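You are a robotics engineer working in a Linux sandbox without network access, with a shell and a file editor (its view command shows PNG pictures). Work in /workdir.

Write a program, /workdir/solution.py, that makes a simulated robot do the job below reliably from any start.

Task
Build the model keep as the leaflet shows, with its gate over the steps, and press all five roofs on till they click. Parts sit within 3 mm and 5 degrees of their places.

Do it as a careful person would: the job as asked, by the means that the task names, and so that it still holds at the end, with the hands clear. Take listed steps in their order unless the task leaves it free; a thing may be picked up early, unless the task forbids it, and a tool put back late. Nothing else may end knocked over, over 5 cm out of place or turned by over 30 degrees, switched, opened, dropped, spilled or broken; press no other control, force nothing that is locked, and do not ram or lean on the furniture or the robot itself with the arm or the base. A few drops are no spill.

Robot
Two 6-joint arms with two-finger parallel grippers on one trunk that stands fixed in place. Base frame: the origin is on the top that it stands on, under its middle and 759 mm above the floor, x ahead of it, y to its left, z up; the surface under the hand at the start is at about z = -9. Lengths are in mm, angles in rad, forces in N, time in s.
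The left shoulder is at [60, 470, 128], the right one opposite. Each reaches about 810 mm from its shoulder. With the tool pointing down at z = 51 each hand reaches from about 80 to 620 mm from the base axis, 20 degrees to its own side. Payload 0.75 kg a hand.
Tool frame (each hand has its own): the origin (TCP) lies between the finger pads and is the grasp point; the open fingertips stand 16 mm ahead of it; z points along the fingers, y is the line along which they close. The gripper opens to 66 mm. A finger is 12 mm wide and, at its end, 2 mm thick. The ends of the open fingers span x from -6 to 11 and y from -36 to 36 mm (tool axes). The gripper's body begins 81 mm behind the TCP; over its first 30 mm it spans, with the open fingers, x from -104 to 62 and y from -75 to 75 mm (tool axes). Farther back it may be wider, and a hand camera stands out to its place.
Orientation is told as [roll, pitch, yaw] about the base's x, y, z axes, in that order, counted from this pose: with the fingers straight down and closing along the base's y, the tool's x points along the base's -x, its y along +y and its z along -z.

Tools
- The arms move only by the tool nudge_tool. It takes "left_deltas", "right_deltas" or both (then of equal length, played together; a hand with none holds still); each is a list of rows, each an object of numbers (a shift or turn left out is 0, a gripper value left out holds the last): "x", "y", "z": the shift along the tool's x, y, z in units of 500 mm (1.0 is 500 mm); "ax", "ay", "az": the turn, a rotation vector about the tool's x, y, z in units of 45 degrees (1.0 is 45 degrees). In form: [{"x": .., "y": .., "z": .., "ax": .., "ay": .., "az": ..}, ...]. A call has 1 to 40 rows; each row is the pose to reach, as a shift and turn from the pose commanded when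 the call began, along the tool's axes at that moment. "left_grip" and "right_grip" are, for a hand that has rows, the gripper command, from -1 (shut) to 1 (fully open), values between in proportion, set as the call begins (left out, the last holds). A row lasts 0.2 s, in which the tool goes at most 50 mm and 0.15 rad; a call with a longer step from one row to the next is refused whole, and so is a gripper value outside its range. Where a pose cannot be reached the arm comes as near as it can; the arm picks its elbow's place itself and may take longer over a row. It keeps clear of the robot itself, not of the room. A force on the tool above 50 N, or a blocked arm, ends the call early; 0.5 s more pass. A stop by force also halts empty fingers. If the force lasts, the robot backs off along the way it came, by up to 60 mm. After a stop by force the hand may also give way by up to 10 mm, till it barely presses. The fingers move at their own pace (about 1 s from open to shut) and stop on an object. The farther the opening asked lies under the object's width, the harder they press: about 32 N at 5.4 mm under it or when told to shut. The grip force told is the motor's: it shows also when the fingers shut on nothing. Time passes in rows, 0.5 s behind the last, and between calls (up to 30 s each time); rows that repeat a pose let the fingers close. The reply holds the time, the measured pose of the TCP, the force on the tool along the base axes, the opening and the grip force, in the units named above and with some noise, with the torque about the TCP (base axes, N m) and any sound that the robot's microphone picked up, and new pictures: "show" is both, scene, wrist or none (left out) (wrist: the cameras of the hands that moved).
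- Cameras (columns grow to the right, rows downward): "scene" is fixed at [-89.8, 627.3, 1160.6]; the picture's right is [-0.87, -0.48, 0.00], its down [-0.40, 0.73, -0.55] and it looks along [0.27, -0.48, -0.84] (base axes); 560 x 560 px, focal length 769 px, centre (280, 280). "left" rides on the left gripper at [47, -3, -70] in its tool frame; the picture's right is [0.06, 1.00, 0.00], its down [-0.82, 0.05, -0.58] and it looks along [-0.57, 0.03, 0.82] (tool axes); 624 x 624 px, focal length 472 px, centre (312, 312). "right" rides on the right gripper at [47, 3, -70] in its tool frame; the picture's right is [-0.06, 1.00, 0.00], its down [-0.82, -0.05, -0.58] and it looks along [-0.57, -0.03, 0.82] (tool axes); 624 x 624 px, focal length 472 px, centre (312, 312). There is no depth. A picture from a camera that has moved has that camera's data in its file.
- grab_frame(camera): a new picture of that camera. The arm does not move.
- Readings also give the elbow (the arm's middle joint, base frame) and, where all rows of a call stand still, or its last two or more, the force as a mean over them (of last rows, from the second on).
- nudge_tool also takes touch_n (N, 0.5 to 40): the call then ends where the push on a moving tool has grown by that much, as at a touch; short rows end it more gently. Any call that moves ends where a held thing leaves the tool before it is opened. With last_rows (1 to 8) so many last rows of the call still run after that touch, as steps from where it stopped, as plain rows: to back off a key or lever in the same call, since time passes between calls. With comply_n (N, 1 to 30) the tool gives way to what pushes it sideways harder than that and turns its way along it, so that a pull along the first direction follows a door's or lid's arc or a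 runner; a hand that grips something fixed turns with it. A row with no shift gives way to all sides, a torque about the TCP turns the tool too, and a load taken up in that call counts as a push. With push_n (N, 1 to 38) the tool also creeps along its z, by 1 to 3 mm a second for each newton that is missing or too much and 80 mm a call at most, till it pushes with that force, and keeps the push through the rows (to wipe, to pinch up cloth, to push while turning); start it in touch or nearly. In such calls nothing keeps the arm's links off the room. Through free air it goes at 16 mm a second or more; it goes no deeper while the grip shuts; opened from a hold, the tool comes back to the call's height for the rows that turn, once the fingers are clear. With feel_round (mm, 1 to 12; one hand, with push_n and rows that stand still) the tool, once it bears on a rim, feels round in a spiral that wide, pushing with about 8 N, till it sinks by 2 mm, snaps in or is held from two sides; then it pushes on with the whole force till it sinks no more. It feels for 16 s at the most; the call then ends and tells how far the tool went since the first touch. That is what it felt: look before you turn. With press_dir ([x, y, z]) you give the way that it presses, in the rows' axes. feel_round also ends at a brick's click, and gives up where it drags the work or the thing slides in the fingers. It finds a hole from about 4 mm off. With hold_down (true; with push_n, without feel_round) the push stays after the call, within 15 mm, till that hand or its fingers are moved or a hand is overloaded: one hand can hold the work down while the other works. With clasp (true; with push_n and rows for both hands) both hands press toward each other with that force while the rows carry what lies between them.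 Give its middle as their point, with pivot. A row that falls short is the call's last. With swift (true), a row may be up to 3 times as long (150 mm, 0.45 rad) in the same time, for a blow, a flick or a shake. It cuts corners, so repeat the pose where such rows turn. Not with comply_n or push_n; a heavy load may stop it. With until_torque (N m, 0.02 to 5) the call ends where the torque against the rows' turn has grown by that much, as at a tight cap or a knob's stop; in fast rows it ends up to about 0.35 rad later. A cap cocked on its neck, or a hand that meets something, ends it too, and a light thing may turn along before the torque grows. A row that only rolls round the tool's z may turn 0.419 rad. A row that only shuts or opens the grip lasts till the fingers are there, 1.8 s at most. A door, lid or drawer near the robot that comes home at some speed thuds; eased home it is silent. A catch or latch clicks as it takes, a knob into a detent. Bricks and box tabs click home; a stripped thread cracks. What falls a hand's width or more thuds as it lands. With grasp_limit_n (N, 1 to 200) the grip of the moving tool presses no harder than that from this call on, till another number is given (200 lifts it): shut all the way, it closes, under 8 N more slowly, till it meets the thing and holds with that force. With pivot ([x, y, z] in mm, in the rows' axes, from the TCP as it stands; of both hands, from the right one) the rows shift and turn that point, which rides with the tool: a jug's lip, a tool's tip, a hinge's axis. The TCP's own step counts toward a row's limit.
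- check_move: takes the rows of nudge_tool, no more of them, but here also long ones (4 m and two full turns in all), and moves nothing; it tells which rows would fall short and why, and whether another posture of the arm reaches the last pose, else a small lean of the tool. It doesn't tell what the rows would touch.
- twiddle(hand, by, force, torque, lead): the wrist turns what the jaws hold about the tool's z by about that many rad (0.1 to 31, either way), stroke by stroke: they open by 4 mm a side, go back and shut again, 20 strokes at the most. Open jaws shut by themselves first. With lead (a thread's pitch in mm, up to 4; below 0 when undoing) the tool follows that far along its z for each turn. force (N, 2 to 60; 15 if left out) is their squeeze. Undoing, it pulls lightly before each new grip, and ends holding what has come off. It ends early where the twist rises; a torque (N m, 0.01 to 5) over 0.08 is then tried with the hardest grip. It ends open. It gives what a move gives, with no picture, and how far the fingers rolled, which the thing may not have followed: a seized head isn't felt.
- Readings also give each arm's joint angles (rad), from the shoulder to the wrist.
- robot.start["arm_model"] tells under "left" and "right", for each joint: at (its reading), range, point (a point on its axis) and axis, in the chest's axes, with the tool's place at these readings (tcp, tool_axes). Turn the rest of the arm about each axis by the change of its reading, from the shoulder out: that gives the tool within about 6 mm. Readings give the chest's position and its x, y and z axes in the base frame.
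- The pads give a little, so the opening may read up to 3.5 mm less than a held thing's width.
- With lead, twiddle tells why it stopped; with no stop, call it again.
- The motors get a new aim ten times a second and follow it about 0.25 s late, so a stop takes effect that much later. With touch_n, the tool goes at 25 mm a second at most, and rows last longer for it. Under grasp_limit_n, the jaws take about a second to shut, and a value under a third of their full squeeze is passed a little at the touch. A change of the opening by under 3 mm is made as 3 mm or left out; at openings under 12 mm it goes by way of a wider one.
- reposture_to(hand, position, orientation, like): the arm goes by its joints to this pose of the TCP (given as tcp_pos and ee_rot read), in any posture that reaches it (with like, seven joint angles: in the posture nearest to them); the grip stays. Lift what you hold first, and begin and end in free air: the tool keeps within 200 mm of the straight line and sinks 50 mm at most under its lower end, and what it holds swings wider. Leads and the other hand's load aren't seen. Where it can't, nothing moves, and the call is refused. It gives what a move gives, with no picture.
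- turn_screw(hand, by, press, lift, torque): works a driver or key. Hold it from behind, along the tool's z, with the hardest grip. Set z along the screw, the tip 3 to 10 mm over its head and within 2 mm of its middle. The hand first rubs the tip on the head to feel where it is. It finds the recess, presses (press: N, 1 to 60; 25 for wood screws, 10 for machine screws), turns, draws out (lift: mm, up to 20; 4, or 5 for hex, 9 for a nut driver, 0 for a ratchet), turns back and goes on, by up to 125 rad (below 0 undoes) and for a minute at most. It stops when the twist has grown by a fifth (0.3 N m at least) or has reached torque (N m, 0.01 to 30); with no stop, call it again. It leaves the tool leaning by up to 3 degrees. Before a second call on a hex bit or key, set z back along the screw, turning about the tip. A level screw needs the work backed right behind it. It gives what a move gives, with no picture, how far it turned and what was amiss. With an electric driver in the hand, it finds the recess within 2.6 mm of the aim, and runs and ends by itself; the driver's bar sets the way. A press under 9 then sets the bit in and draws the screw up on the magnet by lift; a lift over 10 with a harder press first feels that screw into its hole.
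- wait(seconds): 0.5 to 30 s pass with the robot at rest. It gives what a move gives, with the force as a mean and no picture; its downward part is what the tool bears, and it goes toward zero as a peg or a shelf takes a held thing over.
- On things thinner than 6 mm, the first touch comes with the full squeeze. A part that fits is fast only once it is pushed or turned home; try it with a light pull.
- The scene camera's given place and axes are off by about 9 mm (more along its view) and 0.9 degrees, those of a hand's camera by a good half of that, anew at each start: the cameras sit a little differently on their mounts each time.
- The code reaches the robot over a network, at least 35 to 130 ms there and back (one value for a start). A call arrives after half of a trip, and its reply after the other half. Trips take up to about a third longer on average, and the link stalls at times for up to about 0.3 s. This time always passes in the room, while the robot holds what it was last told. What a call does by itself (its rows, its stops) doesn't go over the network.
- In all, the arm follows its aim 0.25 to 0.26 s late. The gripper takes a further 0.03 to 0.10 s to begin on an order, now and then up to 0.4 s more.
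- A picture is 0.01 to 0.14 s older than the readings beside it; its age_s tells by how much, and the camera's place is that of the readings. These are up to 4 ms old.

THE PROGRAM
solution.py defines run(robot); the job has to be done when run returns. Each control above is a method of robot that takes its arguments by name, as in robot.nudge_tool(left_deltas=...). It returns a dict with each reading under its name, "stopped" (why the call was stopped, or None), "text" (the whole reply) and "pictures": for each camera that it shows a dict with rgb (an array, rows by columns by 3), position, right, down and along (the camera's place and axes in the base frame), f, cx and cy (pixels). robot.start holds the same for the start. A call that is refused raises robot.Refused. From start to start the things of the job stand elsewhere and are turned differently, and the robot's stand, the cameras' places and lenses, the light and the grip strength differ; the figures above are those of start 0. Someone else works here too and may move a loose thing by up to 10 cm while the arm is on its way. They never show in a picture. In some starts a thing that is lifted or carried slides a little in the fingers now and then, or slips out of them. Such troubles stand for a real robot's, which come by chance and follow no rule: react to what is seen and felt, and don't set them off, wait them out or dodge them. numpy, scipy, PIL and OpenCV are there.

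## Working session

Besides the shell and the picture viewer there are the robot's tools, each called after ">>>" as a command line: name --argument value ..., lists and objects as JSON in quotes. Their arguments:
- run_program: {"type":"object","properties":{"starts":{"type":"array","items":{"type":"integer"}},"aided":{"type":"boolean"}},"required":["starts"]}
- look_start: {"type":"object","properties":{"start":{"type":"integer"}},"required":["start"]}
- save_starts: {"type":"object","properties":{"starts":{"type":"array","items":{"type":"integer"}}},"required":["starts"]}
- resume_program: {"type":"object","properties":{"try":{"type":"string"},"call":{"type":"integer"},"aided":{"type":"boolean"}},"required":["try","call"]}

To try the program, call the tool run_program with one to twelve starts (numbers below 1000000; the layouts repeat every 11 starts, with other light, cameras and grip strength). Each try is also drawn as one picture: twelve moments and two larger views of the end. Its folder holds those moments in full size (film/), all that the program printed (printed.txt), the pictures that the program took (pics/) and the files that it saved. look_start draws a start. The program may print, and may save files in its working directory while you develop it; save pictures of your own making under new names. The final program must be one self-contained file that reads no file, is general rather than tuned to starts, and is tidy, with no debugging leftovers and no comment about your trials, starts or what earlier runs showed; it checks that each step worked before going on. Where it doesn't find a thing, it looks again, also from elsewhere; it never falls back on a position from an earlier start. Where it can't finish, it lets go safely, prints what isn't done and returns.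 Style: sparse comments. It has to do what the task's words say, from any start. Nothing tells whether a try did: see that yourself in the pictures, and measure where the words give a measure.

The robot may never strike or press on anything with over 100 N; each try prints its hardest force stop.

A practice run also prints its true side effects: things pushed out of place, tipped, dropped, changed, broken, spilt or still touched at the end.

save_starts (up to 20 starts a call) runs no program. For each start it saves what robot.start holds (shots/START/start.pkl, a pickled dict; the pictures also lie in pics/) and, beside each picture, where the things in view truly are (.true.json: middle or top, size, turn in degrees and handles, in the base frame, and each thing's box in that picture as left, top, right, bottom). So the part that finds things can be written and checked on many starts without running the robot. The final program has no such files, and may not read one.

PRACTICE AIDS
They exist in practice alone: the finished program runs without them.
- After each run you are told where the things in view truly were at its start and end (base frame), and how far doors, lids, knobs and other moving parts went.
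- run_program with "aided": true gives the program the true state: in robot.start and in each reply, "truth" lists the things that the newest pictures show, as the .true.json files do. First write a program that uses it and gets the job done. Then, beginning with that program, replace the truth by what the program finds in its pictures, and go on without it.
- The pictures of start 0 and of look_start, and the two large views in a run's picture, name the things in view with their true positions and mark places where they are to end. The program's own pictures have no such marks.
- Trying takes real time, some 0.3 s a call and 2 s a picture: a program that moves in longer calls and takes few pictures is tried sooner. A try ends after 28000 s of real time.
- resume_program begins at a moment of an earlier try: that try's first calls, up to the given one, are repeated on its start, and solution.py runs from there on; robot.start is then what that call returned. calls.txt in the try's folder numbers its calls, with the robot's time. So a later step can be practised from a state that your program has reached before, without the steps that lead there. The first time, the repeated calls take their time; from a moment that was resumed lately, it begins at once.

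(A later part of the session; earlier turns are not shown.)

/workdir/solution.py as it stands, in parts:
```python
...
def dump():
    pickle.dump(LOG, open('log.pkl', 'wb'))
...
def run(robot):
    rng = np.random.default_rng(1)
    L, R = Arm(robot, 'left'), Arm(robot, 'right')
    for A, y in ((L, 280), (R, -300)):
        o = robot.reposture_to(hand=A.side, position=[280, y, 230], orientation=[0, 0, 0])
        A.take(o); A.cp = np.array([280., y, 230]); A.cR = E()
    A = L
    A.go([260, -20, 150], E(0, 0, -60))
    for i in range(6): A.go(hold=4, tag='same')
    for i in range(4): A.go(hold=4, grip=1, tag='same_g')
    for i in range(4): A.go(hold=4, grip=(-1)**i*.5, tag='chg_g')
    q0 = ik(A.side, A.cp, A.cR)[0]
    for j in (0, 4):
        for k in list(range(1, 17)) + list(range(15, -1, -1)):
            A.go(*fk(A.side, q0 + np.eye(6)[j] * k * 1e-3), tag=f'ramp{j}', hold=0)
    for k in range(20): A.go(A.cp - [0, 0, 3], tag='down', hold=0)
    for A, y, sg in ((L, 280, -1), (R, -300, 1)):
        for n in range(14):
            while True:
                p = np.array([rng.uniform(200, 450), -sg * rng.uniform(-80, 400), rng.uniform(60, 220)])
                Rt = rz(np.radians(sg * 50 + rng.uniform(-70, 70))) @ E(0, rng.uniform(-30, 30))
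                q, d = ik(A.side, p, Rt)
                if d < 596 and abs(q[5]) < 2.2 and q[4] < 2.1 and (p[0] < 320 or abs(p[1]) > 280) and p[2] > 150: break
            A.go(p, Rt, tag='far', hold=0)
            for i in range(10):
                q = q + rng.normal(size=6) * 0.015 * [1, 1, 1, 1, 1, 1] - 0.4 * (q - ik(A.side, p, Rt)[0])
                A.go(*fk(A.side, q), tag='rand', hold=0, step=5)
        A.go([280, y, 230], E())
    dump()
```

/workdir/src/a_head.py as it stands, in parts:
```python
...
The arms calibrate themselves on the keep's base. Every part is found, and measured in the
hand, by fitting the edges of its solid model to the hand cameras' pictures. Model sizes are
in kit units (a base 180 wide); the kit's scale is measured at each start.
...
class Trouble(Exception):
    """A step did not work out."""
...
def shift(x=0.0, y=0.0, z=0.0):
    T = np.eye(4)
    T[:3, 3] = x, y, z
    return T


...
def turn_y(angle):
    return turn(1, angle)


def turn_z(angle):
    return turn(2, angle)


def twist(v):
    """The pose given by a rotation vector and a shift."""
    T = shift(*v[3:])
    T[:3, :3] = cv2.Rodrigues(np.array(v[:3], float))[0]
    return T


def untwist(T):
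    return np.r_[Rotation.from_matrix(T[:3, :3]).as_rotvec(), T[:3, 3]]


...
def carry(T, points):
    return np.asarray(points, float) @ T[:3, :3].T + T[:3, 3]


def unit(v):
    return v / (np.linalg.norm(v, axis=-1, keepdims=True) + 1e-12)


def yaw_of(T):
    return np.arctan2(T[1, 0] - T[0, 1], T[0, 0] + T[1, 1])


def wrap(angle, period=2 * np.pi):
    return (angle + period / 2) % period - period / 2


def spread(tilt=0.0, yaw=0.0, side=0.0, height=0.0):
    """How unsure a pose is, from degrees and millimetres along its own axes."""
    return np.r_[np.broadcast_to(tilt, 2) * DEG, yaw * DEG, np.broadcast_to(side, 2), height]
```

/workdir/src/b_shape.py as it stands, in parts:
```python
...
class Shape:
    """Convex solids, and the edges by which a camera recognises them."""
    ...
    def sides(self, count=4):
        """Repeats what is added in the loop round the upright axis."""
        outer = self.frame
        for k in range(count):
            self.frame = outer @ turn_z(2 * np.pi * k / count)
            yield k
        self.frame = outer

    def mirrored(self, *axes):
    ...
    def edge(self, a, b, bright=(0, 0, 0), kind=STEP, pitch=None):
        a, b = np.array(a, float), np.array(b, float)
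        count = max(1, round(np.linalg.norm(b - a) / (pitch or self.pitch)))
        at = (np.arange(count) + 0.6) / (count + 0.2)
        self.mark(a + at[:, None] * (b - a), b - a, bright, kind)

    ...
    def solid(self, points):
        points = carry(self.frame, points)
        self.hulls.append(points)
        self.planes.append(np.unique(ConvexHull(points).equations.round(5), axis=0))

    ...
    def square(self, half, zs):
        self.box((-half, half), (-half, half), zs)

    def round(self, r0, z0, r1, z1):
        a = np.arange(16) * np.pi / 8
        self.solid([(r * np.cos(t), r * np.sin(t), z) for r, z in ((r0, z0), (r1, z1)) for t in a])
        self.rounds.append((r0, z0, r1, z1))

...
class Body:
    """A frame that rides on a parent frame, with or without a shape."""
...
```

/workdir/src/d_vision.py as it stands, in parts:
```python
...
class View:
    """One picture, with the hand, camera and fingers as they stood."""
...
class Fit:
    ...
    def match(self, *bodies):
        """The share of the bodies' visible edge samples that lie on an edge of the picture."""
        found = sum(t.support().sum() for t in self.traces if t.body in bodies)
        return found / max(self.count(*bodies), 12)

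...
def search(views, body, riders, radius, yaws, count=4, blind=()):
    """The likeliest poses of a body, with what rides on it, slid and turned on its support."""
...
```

View /workdir/pics/a.png

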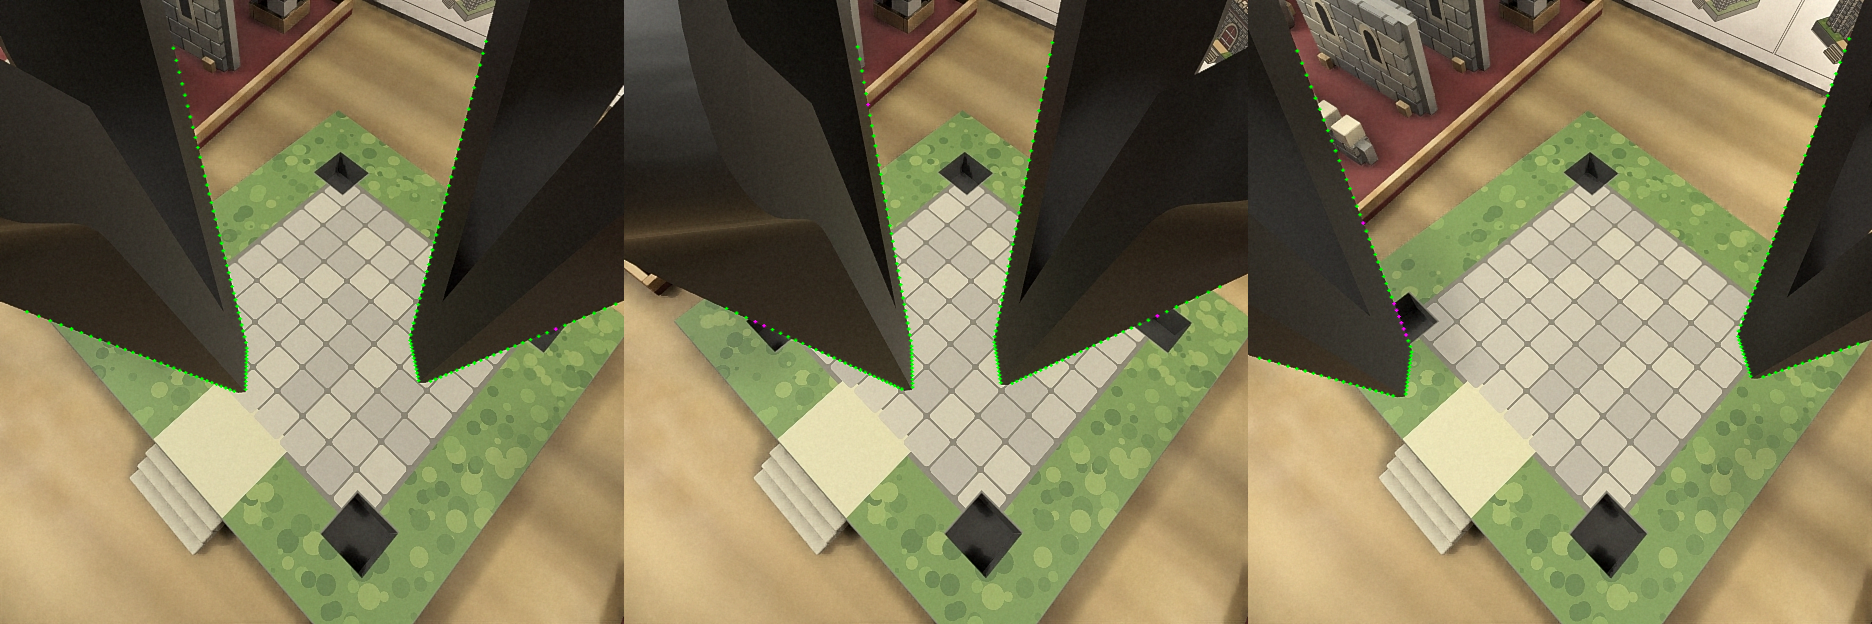

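```bash
cd /workdir; cat > src/c_kit.py <<'E'
# ---------------------------------------------------------------- the kit

SOCKET_AT = 58.75
BASE_HEIGHT = 20.7


def finger_shape(side):
    s = Shape(1.5)
    s.frame = np.diag([1.0, side, 1, 1])
    far, near, outer = (-1.6, -0.1, 15.9), (8.2, 0, 16.1), (8.2, 1.65, 16.1)
    s.edge(far, near, (0, -1, 0), pitch=0.8)
    s.edge(far, (-19.8, 5.0, -34.1), (0, -1, 0))
    s.edge(outer, (16.1, 19.7, -23.9), (1, 0, 0))
    s.solid([far, near, outer, (-1.6, 1.65, 15.9), (-27.0, 7.1, -54), (-27.0, 33.3, -54), (22.1, 7.1, -54), (22.1, 33.3, -54)])
    s.box((-27, 23), (12, 40), (-81, -42))
    return s


def base_shape():
    s = Shape(3.5)
    s.square(90, (-BASE_HEIGHT, 0))
    for k in s.sides():
        for _ in s.mirrored(1):
            s.edge((90, 22 if k == 2 else 0, 0), (90, 90, 0))
            for sign in (1, -1):
                x = SOCKET_AT + sign * 9.85
                s.edge((x, SOCKET_AT - 9, 0), (x, SOCKET_AT + 9, 0), (sign, 0, 0), pitch=2)
        for i, j in itertools.product(range(-3, 4), range(4)):
            s.edge((14.38 * i, 14.38 * j + 3, 0), (14.38 * i, 14.38 * j + 11, 0), kind=GROOVE)
    for _ in s.mirrored(1):
        s.edge((-89, 20.4, 0), (-61, 20.4, 0), (0, -1, 0))
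    s.box((-107, -90), (-19, 19), (-BASE_HEIGHT, -15))
    return s


E
cat > src/e_arm.py <<'E'
# ---------------------------------------------------------------- arms

UPPER_ARM, ELBOW_BEND = np.hypot(300, 59.55), np.arctan2(59.55, 300)
FOREARM, HAND = 300.0, 199.7
LOWEST = np.array([-3.0, -1.7, 0.40, -2.0, 0.25, -2.95])
HIGHEST = np.array([3.0, 1.17, 3.0, 2.0, 2.14, 2.95])
FULL_OPENING = 66.0
DOWN = np.diag([-1.0, 1, -1, 1])
LENS = np.array([47.0, 0, -70])


def heading(yaw, lean=0.0):
    """The hand pointing down, its fingers leant toward the way that its camera looks."""
    return turn_z(yaw) @ turn_y(-lean) @ DOWN


def read_pose(position, angles):
    T = shift(*position)
    T[:3, :3] = Rotation.from_euler('xyz', angles).as_matrix() @ DOWN[:3, :3]
    return T


class Hand:
    """An arm, driven by true tool poses: its joint errors, sag and friction are allowed for."""

    def __init__(self, robot, side):
        self.robot, self.side = robot, side
        self.sign = 1 if side == 'left' else -1
        self.shoulder = np.add(robot.start['arm_model'][side]['point'][1], robot.start['chest position'])
        self.errors = np.zeros(8)  # six joint offsets, and the give of shoulder and elbow
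        self.finger_shapes = {k: finger_shape(k) for k in (1, -1)}
        self.wrist = Body('wrist')
        self.held = None
        self.read(robot.start)
        picture = robot.start['pictures'][side]
        camera = shift(*picture['position'])
        camera[:3, :3] = np.array([picture['right'], picture['down'], picture['along']]).T
        self.mount = self.given_mount = twist(untwist(inv(self.forward(self.q)) @ camera))
        self.aim = None
        self.last_way = np.zeros(6)

    def forward(self, q):
        return (shift(*self.shoulder) @ turn_z(q[0]) @ turn_y(q[1] + ELBOW_BEND) @ shift(z=UPPER_ARM)
                @ turn_y(q[2] - ELBOW_BEND) @ shift(z=FOREARM) @ turn_z(q[3]) @ turn_y(q[4]) @ turn_z(q[5])
                @ shift(z=HAND))

    def inverse(self, T):
        w = T[:3, 3] - T[:3, 2] * HAND - self.shoulder
        bend = np.arccos(np.clip((w @ w - UPPER_ARM ** 2 - FOREARM ** 2) / (2 * UPPER_ARM * FOREARM), -1, 1))
        rise = (np.arctan2(np.hypot(w[0], w[1]), w[2])
                - np.arctan2(FOREARM * np.sin(bend), UPPER_ARM + FOREARM * np.cos(bend)))
        waist = np.arctan2(w[1], w[0])
        M = (turn_z(waist) @ turn_y(rise + bend)).T @ T
        return np.array([waist, rise - ELBOW_BEND, bend + ELBOW_BEND, np.arctan2(M[1, 2], M[0, 2]),
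                         np.arccos(np.clip(M[2, 2], -1, 1)), np.arctan2(M[2, 1], -M[2, 0])])

    def jacobian(self, q):
        """Turn and shift of the tool, along the room's axes, for each joint."""
        T = self.forward(q)
        local = np.array([untwist(inv(T) @ self.forward(q + 1e-5 * e)) / 1e-5 for e in np.eye(6)]).T
        return np.vstack([T[:3, :3] @ local[:3], T[:3, :3] @ local[3:]])

    @staticmethod
    def slack(q, errors):
        return errors[:6] + [0, errors[6] * np.sin(q[1] + ELBOW_BEND), errors[7] * np.sin(q[1] + q[2]), 0, 0, 0]

    def true_pose(self, q, errors=None):
        return self.forward(q + self.slack(q, self.errors if errors is None else errors))

    def joints(self, pose):
        q = self.inverse(pose)
        return q - self.slack(q, self.errors)

    def room(self, pose):
        """How far (rad) the nearest joint is from its end; below 0 the pose is out of reach."""
        q = self.joints(pose)
        return min((q - LOWEST).min(), (HIGHEST - q).min())

    @staticmethod
    def sag(q):
        upper, fore = np.sin(q[1] + ELBOW_BEND), np.sin(q[1] + q[2])
        hand = fore * np.cos(q[4]) + np.cos(q[1] + q[2]) * np.sin(q[4]) * np.cos(q[3])
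        return np.array([0, 19 * upper + 10 * fore + 4 * hand, 9.5 * fore + 2 * hand, -9 * np.sin(q[3]), 5 * hand, 0]) / 1e3

    @staticmethod
    def friction(q):
        return np.array([5, 8 + 5 * np.sin(q[1] + ELBOW_BEND), 7.5, 2.5, 2.5, 5.3]) / 1e3

    @property
    def pose(self):
        return self.wrist.local

    def read(self, reply):
        self.reply = reply
        self.opening = reply[f'{self.side}_gripper_width']
        q = np.array(reply[f'{self.side}_joint angles'])[[0, 1, 3, 4, 5, 6]]
        q[[0, 3, 5]] *= -self.sign
        J = self.jacobian(q)[3:]
        gap = reply[f'{self.side}_tcp_pos'] - self.forward(q)[:3, 3]
        self.q = q + J.T @ np.linalg.solve(J @ J.T + np.eye(3) * 560 ** 2, gap)  # undoes some of the rounding
        self.wrist = Body('wrist', None, self.true_pose(self.q))
        if self.held:
            self.held.parent = self.wrist

    def fingers(self):
        return [Body('finger', shape, shift(y=k * self.opening / 2), self.wrist)
                for k, shape in self.finger_shapes.items()]

    def look(self):
        picture = self.robot.grab_frame(camera=self.side)['pictures'][self.side]
        return View(picture, self.wrist, self.mount, self.fingers())

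    def reset(self, pose):
        """Goes to a pose given outright, so that what the motors aim at is known."""
        self.aim = self.forward(self.joints(pose))
        angles = Rotation.from_matrix(self.aim[:3, :3] @ DOWN[:3, :3]).as_euler('xyz')
        self.read(self.robot.reposture_to(hand=self.side, position=self.aim[:3, 3].tolist(), orientation=angles.tolist()))

    def send(self, aims, opening=None, **options):
        """Has the motors aim at these joint angles one after the other."""
        poses = [self.aim]
        for pose in [self.forward(q) for q in aims] or [self.aim]:
            last = poses[-1]
            step = untwist(inv(last) @ pose)
            count = int(max(np.linalg.norm(step[:3]) / 0.14, np.linalg.norm(step[3:]) / 45)) + 1
            poses += [last @ twist(step * (k + 1) / count) for k in range(count)]
        if opening is not None:
            options[f'{self.side}_grip'] = float(np.clip(2 * opening / FULL_OPENING - 1, -1, 1))
        for first in range(1, len(poses), 40):
            batch = poses[first:first + 40]
            steps = [untwist(inv(self.aim) @ pose) / np.repeat([np.pi / 4, 500], 3) for pose in batch]
            rows = [dict(zip(('ax', 'ay', 'az', 'x', 'y', 'z'), step.tolist())) for step in steps]
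            self.read(self.robot.nudge_tool(**{f'{self.side}_deltas': rows}, **options))
            self.aim = batch[-1]
            if self.reply['stopped'] or 'out of reach' in self.reply['text']:
                self.aim = self.forward(self.q - self.sag(self.q))
                raise Trouble(self.reply['stopped'] or 'a pose was out of reach')

    def line(self, start, end, stride):
        """Poses along a straight line, the wrist turning the way that its range allows."""
        ends = []
        for T in (start, end):
            angles = Rotation.from_matrix(T[:3, :3] @ DOWN[:3, :3]).as_euler('ZYX')
            waist = self.inverse(T)[0]
            angles[0] = waist + wrap(angles[0] - waist)
            ends.append(np.r_[angles, T[:3, 3]])
        change = ends[1] - ends[0]
        count = int(max(np.linalg.norm(change[:3]) / 0.10, np.linalg.norm(change[3:]) / stride)) + 1
        at = np.arange(1, count + 1) / count
        at -= 0.35 * np.sin(2 * np.pi * at) / (2 * np.pi)
        return [read_pose(v[3:], v[2::-1]) for v in ends[0] + at[:, None] * change]

    def move(self, *stations, stride=28.0, opening=None):
        path = []
        for station in stations:
            path += self.line(path[-1] if path else self.pose, station, stride)
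        if min(self.room(pose) for pose in path) < min(0, self.room(self.pose)) - 0.04:
            raise Trouble('the way is out of reach')
        aims, before = [], self.q
        for q in map(self.joints, path):
            aims.append(q - self.sag(q) + self.friction(q) * np.tanh((q - before) / 0.002))
            before = q
        self.send(aims, opening)

    def grip(self, opening, **options):
        self.send([], opening, **options)


E
cat > src/f_job.py <<'E'
# ---------------------------------------------------------------- calibration

def calibrate(hands, base, sightings, mounts):
    """Finds joint errors, camera mounts, the kit's scale and the base's pose from sightings of the base.

    A sighting is (hand, joint angles, the base's pose in the camera in kit units, its covariance).
    """
    arm_doubt = np.r_[0.02, 0.01, 0.02, 0.035, 0.035, 0.035, 0.004, 0.004, spread(0.5, 0.5, 5, 5)]
    floor = np.diag(spread(0.06, 0.04, 0.25, 0.25) ** 2)
    whiten = [np.linalg.cholesky(np.linalg.inv(s[3] + floor)).T for s in sightings]

    def unpack(x):
        arms = {hand: (v[:8], hand.given_mount @ twist(v[8:])) for hand, v in zip(hands, x[5:].reshape(2, -1) * arm_doubt)}
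        return shift(*x[:3]) @ turn_z(x[3] / 100), x[4] / 100, arms

    def misses(x):
        place, scale, arms = unpack(x)
        rows = []
        for (hand, q, seen, _), W in zip(sightings, whiten):
            seen = seen.copy()
            seen[:3, 3] *= scale
            rows.append(W @ untwist(inv(place) @ hand.true_pose(q, arms[hand][0]) @ arms[hand][1] @ seen))
        for hand, (mount, covariance) in mounts.items():
            W = np.linalg.cholesky(np.linalg.inv(covariance + np.diag(spread(0.1, 0.1, 0.2, 0.3) ** 2))).T
            rows.append(W @ untwist(inv(mount) @ arms[hand][1]))
        return np.concatenate(rows + [x[5:], [(x[4] - 104) / 5]])

    guess = np.r_[base.at, yaw_of(base.pose) * 100, base.scale * 100, np.zeros(28)]
    result = least_squares(misses, guess, loss='soft_l1', f_scale=2, diff_step=None, max_nfev=15)
    base.local, base.scale, arms = unpack(result.x)
    for hand in hands:
        hand.errors, hand.mount = arms[hand]
        hand.read(hand.reply)
    return np.linalg.norm(result.fun[:6 * len(sightings)].reshape(-1, 6), axis=1)


def gaze(point, yaw, lean, distance, low=0.3):
    """The tool pose whose camera has the point at that distance, clear of the fingers."""
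    T = heading(yaw, lean)
    off_axis = 35 * DEG - low
    T[:3, 3] = point - T[:3, :3] @ (LENS + distance * np.array([-np.sin(off_axis), 0, np.cos(off_axis)]))
    return T


class Builder:
    def __init__(self, robot):
        self.robot = robot
        self.left, self.right = self.hands = Hand(robot, 'left'), Hand(robot, 'right')
        self.base = Body('base', base_shape(), shift(290, -30, 15), scale=1.04)

    def rest_pose(self, hand):
        return shift(260, 300 * hand.sign, 215) @ heading(-0.5 * hand.sign)

    def measure_mount(self, hand, views):
        mount = Body('mount', None, hand.given_mount, Body('tool'))
        copies = []
        for view in views:
            fingers = [Body('finger', f.shape, f.local, mount.parent) for f in view.fingers]
            picture = dict(rgb=view.rgb, f=view.focal, cx=view.centre[0] + 0.5, cy=view.centre[1] + 0.5)
            copies.append(View(picture, mount, np.eye(4), fingers))
        fingers = [f for view in copies for f in view.fingers]
        best = None
        for dx, dy in [(0, 0), (7, 0), (-7, 0), (0, 7), (0, -7), (7, 7), (-7, 7), (7, -7), (-7, -7)]:
            mount.local = hand.given_mount @ shift(dx, dy)
            fit = Fit(copies, fingers, {mount: spread(0.5, 0.5, 4, 4)})
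            if best is None or fit.match(*fingers) > best[0]:
                best = fit.match(*fingers), mount.local, fit.covariance(mount)
            if best[0] > 0.9:
                break
        return best[1:]

    def sight_base(self, view, radius, yaws):
        start, best = self.base.local, (0,)
        for _, pose in search([view], self.base, [], radius, yaws, 2) if radius else [(1, start)]:
            self.base.local = pose
            fit = Fit([view], [self.base], {self.base: spread(2, 1.5, 3, 7) if radius else spread(0.7, 0.5, 2, 2)})
            if fit.match(self.base) > best[0] and fit.count(self.base) > 150:
                best = fit.match(self.base), self.base.local, fit.covariance(self.base)
            if best[0] > 0.75:
                break
        self.base.local = start
        return best[1:] if best[0] > 0.6 else None

    def calibrate(self):
        sightings, mounts = [], {}
        for hand in self.hands:
            hand.reset(self.rest_pose(hand))
        for hand in self.hands:
            views = []
            for k, (yaw, lean, distance, roll) in enumerate([(55, -15, 300, 0), (0, -15, 250, 0), (-40, 0, 230, -12), (10, 20, 220, 0), (60, 30, 260, 0), (60, -20, 190, 0),
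                                        (100, 10, 220, -10), (150, -10, 230, 10), (60, 0, 200, 15)]):
                pose = gaze(self.base.at, -hand.sign * yaw * DEG, lean * DEG, distance, 0.2)
                pose = shift(*self.base.at) @ twist(np.r_[heading(-hand.sign * yaw * DEG)[:3, 0] * roll * DEG * hand.sign, 0, 0, 0]) @ shift(*-self.base.at) @ pose
                while hand.room(pose) < 0.1:
                    pose = shift(*unit((hand.shoulder - pose[:3, 3]) * [1, 1, 0]) * 5 - UP * 2) @ pose
                hand.move(pose, opening=25 if k == 1 else FULL_OPENING)
                view = hand.look()
                views.append(view)
                if k == 2:
                    mounts[hand] = self.measure_mount(hand, views)
                seen = self.sight_base(view, 0, []) if k > 2 else None
                seen = seen or self.sight_base(view, *((25, np.arange(-6, 7, 2) * DEG) if sightings else (110, np.arange(-44, 46, 2) * DEG)))
                if seen:
                    self.base.local = shift(*seen[0][:3, 3]) @ turn_z(yaw_of(seen[0]))
                    relative = inv(view.camera.pose) @ seen[0]
                    relative[:3, 3] /= self.base.scale
                    sightings.append((hand, hand.q, relative, seen[1]))
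                    r = calibrate(self.hands, self.base, sightings, mounts)
            hand.move(self.rest_pose(hand))
        print(len(sightings), r.round(1), self.base.at.round(1), round(yaw_of(self.base.pose) / DEG, 1), round(self.base.scale * 180, 1))
E
cat > dev/hook.py <<'E'


# ==== dev hooks
import pickle, time, traceback
np.set_printoptions(suppress=True, linewidth=200, precision=2)
_LOG = open('dev.txt', 'w'); _N = [0]; _T0 = time.time(); _B = []
def log(*a): print(f'[{_N[0]}]', *a, file=_LOG, flush=True)
class _Robot:
    def __init__(s, r): s.r = r; s.start = r.start; s.Refused = r.Refused
    def __getattr__(s, n):
        f = getattr(s.r, n)
        def g(**k):
            _N[0] += 1; o = f(**k); s.last = o
            for l in o.get('text', '').split('\n'):
                if not l.startswith(('time', 'left_', 'right_', 'chest', 'left joints', 'right joints')) and l: log('  TEXT', l[:200])
            return o
        return g
_look = Hand.look
def _dlook(s):
    v = _look(s); v.n = _N[0]
    pickle.dump(dict(n=v.n, side=s.side, q=s.q, wrist=s.wrist.local, mount=s.mount, opening=s.opening, truth=s.robot.last.get('truth'), tag=getattr(s, 'tag', '')), open('views.pkl', 'ab'))
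    return v
Hand.look = _dlook
_init = Builder.__init__
def _dinit(s, robot):
    _B.append(s); _init(s, _Robot(robot))
Builder.__init__ = _dinit
E
cat > dev/x1.py <<'E'
def run(robot):
    b = Builder(robot); b.calibrate(); s = b.base.scale
    pickle.dump(dict(base=b.base.local, scale=s, arms={h.side: (h.errors, h.mount, h.given_mount) for h in b.hands}), open('cal.pkl', 'wb'))
    L, R = b.hands
    def things(n): return sorted([shift(*t['centre'][:2], t['foot_top_z'][0]) @ turn_z((t['yaw'] + 90) * DEG) for t in robot.start['truth'] if t['name'] == n], key=lambda T: T[1, 3] + T[0, 3] * .5)
    def shots(h, tag, T, z, specs, top):
        h.tag = tag
        for yaw, lean, d in specs:
            p = gaze(carry(T, [0, 0, z * s]), yaw * DEG, lean * DEG, d, 0.15)
            p[2, 3] = max(p[2, 3], top)
            if h.room(p) < 0.05: log('skip', tag, yaw, lean); continue
            h.move(p); h.look()
    tw, ww, gw, bt = things('corner tower'), things('window wall'), things('gate wall'), things('battlement')
    shots(L, 'tray', ww[0] @ shift(0, 60), 20, [(0, -15, 300), (-90, -15, 300), (-45, 0, 300)], 150)
    shots(L, 'tower', tw[2], 90, [(0, -30, 125), (-45, -10, 130), (-90, 0, 130), (-130, 15, 140), (0, 15, 130), (50, -20, 125)], 135)
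    shots(L, 'wall', ww[0], 45, [(0, -30, 170), (-45, -10, 170), (-90, -10, 170), (-135, 0, 170), (-180, -10, 170), (70, -10, 170)], 135)
    shots(L, 'gate', gw[0], 45, [(0, -10, 170), (-90, -10, 170), (-160, -10, 170)], 135)
    shots(L, 'battlement', bt[0], 15, [(-130, -20, 200), (-90, -10, 150), (-45, -10, 130), (0, -30, 130), (0, 15, 130), (40, 10, 130)], 60)
    L.move(shift(z=80) @ L.pose)
    g = tw[2] @ shift(z=98 * s) @ heading(0); L.tag = 'held_tower'
    L.move(shift(z=50) @ g, opening=50); L.look(); L.move(g, stride=8); L.move(g); L.look(); L.grip(0); log('w', L.opening); L.look()
    L.move(shift(z=30) @ g, stride=6); L.move(shift(z=120) @ g); L.look()
    P = shift(250, 10, 170)
    for yaw, lean in ((0, 0), (-40, 0), (-90, 30)):
        L.move(P @ heading(yaw * DEG, lean * DEG)); L.look(); R.tag = 'other_tower'
        R.move(gaze(carry(L.pose, [0, 0, 85]), 80 * DEG, 50 * DEG, 170, 0.05)); R.look()
    R.move(b.rest_pose(R))
    L.move(shift(z=120) @ g); L.move(shift(z=20) @ g); L.move(shift(z=18) @ g); L.move(g, stride=4); log(untwist(inv(g) @ L.pose)); L.grip(50); L.move(shift(z=50) @ g); L.look(); L.move(b.rest_pose(L), opening=66)
    dk, bc, fl = things('plank deck')[0], things('beacon tower')[0], things('model flag')[0]
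    rf = shift(211, -224, -3); br = shift(*(bc[:3, 3] + fl[:3, 3]) / 2)
    shots(R, 'tray', dk @ shift(-50, -40), 10, [(0, -15, 300), (90, -15, 300), (45, 0, 300)], 150)
    ring = [(0, -30, 130), (-40, 5, 130), (0, 20, 130), (60, 10, 130), (120, -10, 130)]
    shots(R, 'beacon', bc, 55, ring, 100)
    shots(R, 'bigroof', br, 25, ring, 100)
    shots(R, 'flag', fl, 45, ring, 85)
    shots(R, 'deck', dk, 15, [(120, -10, 170), (45, 10, 160), (0, -30, 170), (0, 15, 140)], 100)
    shots(R, 'roof', rf, 15, ring + [(90, 25, 130)], 58)
    shots(R, 'socket', b.base.pose @ shift(-SOCKET_AT * s, -SOCKET_AT * s), 0, [(90, -25, 105), (45, 0, 110), (0, 10, 110)], 42)
    g = rf @ shift(z=18) @ heading(0); R.tag = 'held_roof'
    R.move(shift(z=50) @ g, opening=56); R.look(); R.move(g, stride=8); R.move(g); R.look(); R.grip(0); log('w', R.opening); R.look()
    R.move(shift(z=120) @ g); R.look()
    for lean in (20, 60):
        R.move(shift(250, -40, 130) @ heading(90 * DEG, lean * DEG)); R.look(); L.tag = 'other_roof'
        L.move(gaze(carry(R.pose, [0, 0, 18]), -90 * DEG, 45 * DEG, 150, 0.05)); L.look()
    L.move(b.rest_pose(L)); R.move(shift(z=120) @ g); R.move(g); R.grip(56); R.move(shift(z=120) @ g); R.move(b.rest_pose(R))
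    rng = np.random.default_rng(0); D = []
    for k in range(16):
        T = shift(rng.uniform(200, 330), rng.uniform(-60, 40), rng.uniform(90, 130)) @ heading(rng.choice([0, -90]) * DEG, rng.choice([0, 25]) * DEG)
        if L.room(shift(z=30) @ T) < .05: continue
        L.move(shift(z=30) @ T); row = []
        for z in (12, 6, 6, 6, 6, 6, 3, 0, -3, -6, -12, -20):
            L.move(shift(z=z) @ T, stride=5); row.append(np.r_[L.pose[:3, 3] - T[:3, 3] - UP * z, carry(L.pose @ inv(T), T[:3, 3] - UP * 90)[:2] - T[:2, 3], (L.q - L.joints(shift(z=z) @ T)) * 1e3])
        D.append(row)
    pickle.dump(np.array(D), open('servo.pkl', 'wb'))
    log(time.time() - _T0, time.process_time())
E
cat src/*.py dev/hook.py dev/x1.py > solution.py; python3 -c "import ast;ast.parse(open('solution.py').read())"
```

```text
(no output)
```

>>> run_program --starts '[5]' --aided true

```text
start 5: the program ran to its end; ended at 488 s after 388 calls; force stops 0; side effects: none; picture: runs/007_start5/film.png
truly, at the start (base frame, mm): keep base middle [240.0, -32.0, 3.0], turned -100.0 degrees; corner tower middle [435.0, 337.0, 52.0], turned -92.0 degrees; corner tower middle [433.0, 271.0, 52.0], turned -92.0 degrees; corner tower middle [431.0, 204.0, 52.0], turned -92.0 degrees; corner tower middle [430.0, 138.0, 52.0], turned -92.0 degrees; gate wall middle [320.0, 305.0, 26.0], turned -92.0 degrees; battlement middle [270.0, 306.0, 8.0], turned -92.0 degrees; window wall middle [317.0, 176.0, 26.0], turned -92.0 degrees; battlement middle [266.0, 177.0, 8.0], turned -92.0 degrees; window wall middle [370.0, 303.0, 26.0], turned -92.0 degrees; battlement middle [221.0, 307.0, 8.0], turned -92.0 degrees; window wall middle [367.0, 175.0, 26.0], turned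 -92.0 degrees; battlement middle [218.0, 179.0, 8.0], turned -92.0 degrees; plank deck middle [368.0, -283.0, 7.0], turned -91.0 degrees; beacon tower middle [410.0, -418.0, 36.0], turned -91.0 degrees; model flag middle [267.0, -429.0, 31.0], turned -91.0 degrees
truly, at the end (base frame, mm): keep base middle [240.0, -32.0, 3.0], turned -100.0 degrees; corner tower middle [435.0, 337.0, 52.0], turned -91.0 degrees; corner tower middle [433.0, 270.0, 52.0], turned -92.0 degrees; corner tower middle [431.0, 204.0, 52.0], turned -91.0 degrees; corner tower middle [429.0, 138.0, 52.0], turned -91.0 degrees; gate wall middle [320.0, 305.0, 26.0], turned -91.0 degrees; battlement middle [270.0, 306.0, 8.0], turned -91.0 degrees; battlement middle [266.0, 177.0, 8.0], turned -91.0 degrees; window wall middle [370.0, 303.0, 26.0], turned -91.0 degrees; battlement middle [221.0, 307.0, 8.0], turned -91.0 degrees; window wall middle [367.0, 175.0, 26.0], turned -91.0 degrees; battlement middle [218.0, 178.0, 8.0], turned -91.0 degrees; plank deck middle [369.0, -281.0, 7.0], turned -92.0 degrees; beacon tower middle [410.0, -417.0, 36.0], turned -92.0 degrees; model flag middle [267.0, -427.0, 31.0], turned -92.0 degrees; small roof middle [210.0, -224.0, 16.0], turned -91.0 degrees
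18 [1.8 1.3 1.5 1.6 1.9 1.7 2.5 1.  2.1 1.9 1.8 1.9 2.3 2.  2.6 1.  1.4 2. ] [254.5 -34.2  15.3] -9.7 190.5
```

```bash
cd /workdir && ls && wc -l src/*.py dev/*.py && cat src/a_head.py src/b_shape.py src/c_kit.py
```

```text
dev
pics
runs
shots
solution.py
src
start0
   91 src/a_head.py
  130 src/b_shape.py
   35 src/c_kit.py
  252 src/d_vision.py
  168 src/e_arm.py
  110 src/f_job.py
   52 dev/base0.py
   80 dev/cal.py
   27 dev/hook.py
   20 dev/kin0.py
   37 dev/lib0.py
   13 dev/mont.py
   55 dev/tools.py
    7 dev/unp.py
   55 dev/x1.py
 1132 total
"""Builds the model keep with two arms.

The arms calibrate themselves on the keep's base. Every part is found, and measured in the
hand, by fitting the edges of its solid model to the hand cameras' pictures. Model sizes are
in kit units (a base 180 wide); the kit's scale is measured at each start.
"""
import itertools

import cv2
import numpy as np
from scipy.optimize import least_squares
from scipy.spatial import ConvexHull
from scipy.spatial.transform import Rotation

DEG = np.pi / 180
QUARTER = np.pi / 2
UP = np.array([0.0, 0.0, 1.0])


class Trouble(Exception):
    """A step did not work out."""


# ---------------------------------------------------------------- poses

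def shift(x=0.0, y=0.0, z=0.0):
    T = np.eye(4)
    T[:3, 3] = x, y, z
    return T


def turn(axis, angle):
    T = np.eye(4)
    i, j = (axis + 1) % 3, (axis + 2) % 3
    T[i, i] = T[j, j] = np.cos(angle)
    T[j, i] = np.sin(angle)
    T[i, j] = -T[j, i]
    return T


def turn_x(angle):
    return turn(0, angle)


def turn_y(angle):
    return turn(1, angle)


def turn_z(angle):
    return turn(2, angle)


def twist(v):
    """The pose given by a rotation vector and a shift."""
    T = shift(*v[3:])
    T[:3, :3] = cv2.Rodrigues(np.array(v[:3], float))[0]
    return T


def untwist(T):
    return np.r_[Rotation.from_matrix(T[:3, :3]).as_rotvec(), T[:3, 3]]


def inv(T):
    U = np.eye(4)
    U[:3, :3] = T[:3, :3].T
    U[:3, 3] = -T[:3, 3] @ T[:3, :3]
    return U


def carry(T, points):
    return np.asarray(points, float) @ T[:3, :3].T + T[:3, 3]


def unit(v):
    return v / (np.linalg.norm(v, axis=-1, keepdims=True) + 1e-12)


def yaw_of(T):
    return np.arctan2(T[1, 0] - T[0, 1], T[0, 0] + T[1, 1])


def wrap(angle, period=2 * np.pi):
    return (angle + period / 2) % period - period / 2


def spread(tilt=0.0, yaw=0.0, side=0.0, height=0.0):
    """How unsure a pose is, from degrees and millimetres along its own axes."""
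    return np.r_[np.broadcast_to(tilt, 2) * DEG, yaw * DEG, np.broadcast_to(side, 2), height]


# ---------------------------------------------------------------- solid models

STEP, GROOVE = 0, 1


class Shape:
    """Convex solids, and the edges by which a camera recognises them."""

    def __init__(self, pitch=2.5):
        self.pitch = pitch
        self.frame = np.eye(4)
        self.marks = np.zeros((0, 10))  # point, tangent, brighter side (or zeros), kind
        self.hulls, self.planes, self.rounds = [], [], []

    def sides(self, count=4):
        """Repeats what is added in the loop round the upright axis."""
        outer = self.frame
        for k in range(count):
            self.frame = outer @ turn_z(2 * np.pi * k / count)
            yield k
        self.frame = outer

    def mirrored(self, *axes):
        outer = self.frame
        for signs in itertools.product((1, -1), repeat=len(axes)):
            flip = np.ones(4)
            flip[list(axes)] = signs
            self.frame = outer @ np.diag(flip)
            yield signs
        self.frame = outer

    def mark(self, points, tangents, bright, kind):
        R = self.frame[:3, :3]
        rows = np.zeros((len(points), 10))
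        rows[:, :3] = carry(self.frame, points)
        rows[:, 3:6] = unit(tangents) @ R.T
        rows[:, 6:9] = np.asarray(bright, float) @ R.T
        rows[:, 9] = kind
        self.marks = np.vstack([self.marks, rows])

    def edge(self, a, b, bright=(0, 0, 0), kind=STEP, pitch=None):
        a, b = np.array(a, float), np.array(b, float)
        count = max(1, round(np.linalg.norm(b - a) / (pitch or self.pitch)))
        at = (np.arange(count) + 0.6) / (count + 0.2)
        self.mark(a + at[:, None] * (b - a), b - a, bright, kind)

    def ring(self, radius, z, bright=0):
        count = max(12, round(2 * np.pi * radius / self.pitch))
        a = np.arange(count) * 2 * np.pi / count
        out = np.c_[np.cos(a), np.sin(a), 0 * a]
        self.mark(out * radius + UP * z, np.cross(UP, out), out * bright, STEP)

    def solid(self, points):
        points = carry(self.frame, points)
        self.hulls.append(points)
        self.planes.append(np.unique(ConvexHull(points).equations.round(5), axis=0))

    def box(self, xs, ys, zs):
        self.solid(list(itertools.product(xs, ys, zs)))

    def square(self, half, zs):
        self.box((-half, half), (-half, half), zs)

    def round(self, r0, z0, r1, z1):
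        a = np.arange(16) * np.pi / 8
        self.solid([(r * np.cos(t), r * np.sin(t), z) for r, z in ((r0, z0), (r1, z1)) for t in a])
        self.rounds.append((r0, z0, r1, z1))

    def marks_from(self, eye):
        """The fixed edges, with the outlines of the round pieces as seen from the eye."""
        outline = Shape(self.pitch)
        for r0, z0, r1, z1 in self.rounds:
            cosine = (r0 + (r1 - r0) * (eye[2] - z0) / (z1 - z0)) / (np.hypot(*eye[:2]) + 1e-9)
            if abs(cosine) < 0.9:
                for sign in (1, -1):
                    t = np.arctan2(eye[1], eye[0]) + sign * np.arccos(cosine)
                    out = np.array([np.cos(t), np.sin(t), 0])
                    outline.edge(out * r0 + UP * z0, out * r1 + UP * z1)
        return np.vstack([self.marks, outline.marks])

    def blocks(self, eye, points, margin):
        """Which lines of sight from the eye to the points pass through a solid."""
        hidden = np.zeros(len(points), bool)
        corners = np.vstack(self.hulls)
        bounds = np.c_[np.vstack([np.eye(3), -np.eye(3)]), np.r_[-corners.max(0), corners.min(0)]]
        near = np.flatnonzero(pierces(bounds, eye, points, margin))
        if len(near):
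            for planes in self.planes:
                hidden[near] |= pierces(planes, eye, points[near], margin)
        return hidden


def pierces(planes, eye, points, margin):
    start = planes[:, :3] @ eye + planes[:, 3] - margin
    slope = (points - eye) @ planes[:, :3].T + 1e-12
    at = -start / slope
    enter = np.where(slope < 0, at, 0).max(1)
    leave = np.where(slope > 0, at, 1).min(1)
    return enter < leave


class Body:
    """A frame that rides on a parent frame, with or without a shape."""

    def __init__(self, name, shape=None, local=None, parent=None, scale=1.0):
        self.name, self.shape, self.parent, self.scale = name, shape, parent, scale
        self.local = np.eye(4) if local is None else local

    @property
    def pose(self):
        return self.local if self.parent is None else self.parent.pose @ self.local

    @property
    def at(self):
        return self.pose[:3, 3]

    def chain(self):
        return [self] + (self.parent.chain() if self.parent else [])

    def put(self, pose, parent=None):
        self.parent = parent
        self.local = pose if parent is None else inv(parent.pose) @ pose

    def inside(self, points):
        return carry(inv(self.pose), points) / self.scale

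    def outside(self, points):
        return carry(self.pose, np.asarray(points, float) * self.scale)


# ---------------------------------------------------------------- the kit

SOCKET_AT = 58.75
BASE_HEIGHT = 20.7


def finger_shape(side):
    s = Shape(1.5)
    s.frame = np.diag([1.0, side, 1, 1])
    far, near, outer = (-1.6, -0.1, 15.9), (8.2, 0, 16.1), (8.2, 1.65, 16.1)
    s.edge(far, near, (0, -1, 0), pitch=0.8)
    s.edge(far, (-19.8, 5.0, -34.1), (0, -1, 0))
    s.edge(outer, (16.1, 19.7, -23.9), (1, 0, 0))
    s.solid([far, near, outer, (-1.6, 1.65, 15.9), (-27.0, 7.1, -54), (-27.0, 33.3, -54), (22.1, 7.1, -54), (22.1, 33.3, -54)])
    s.box((-27, 23), (12, 40), (-81, -42))
    return s


def base_shape():
    s = Shape(3.5)
    s.square(90, (-BASE_HEIGHT, 0))
    for k in s.sides():
        for _ in s.mirrored(1):
            s.edge((90, 22 if k == 2 else 0, 0), (90, 90, 0))
            for sign in (1, -1):
                x = SOCKET_AT + sign * 9.85
                s.edge((x, SOCKET_AT - 9, 0), (x, SOCKET_AT + 9, 0), (sign, 0, 0), pitch=2)
        for i, j in itertools.product(range(-3, 4), range(4)):
            s.edge((14.38 * i, 14.38 * j + 3, 0), (14.38 * i, 14.38 * j + 11, 0), kind=GROOVE)
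    for _ in s.mirrored(1):
        s.edge((-89, 20.4, 0), (-61, 20.4, 0), (0, -1, 0))
    s.box((-107, -90), (-19, 19), (-BASE_HEIGHT, -15))
    return s
```

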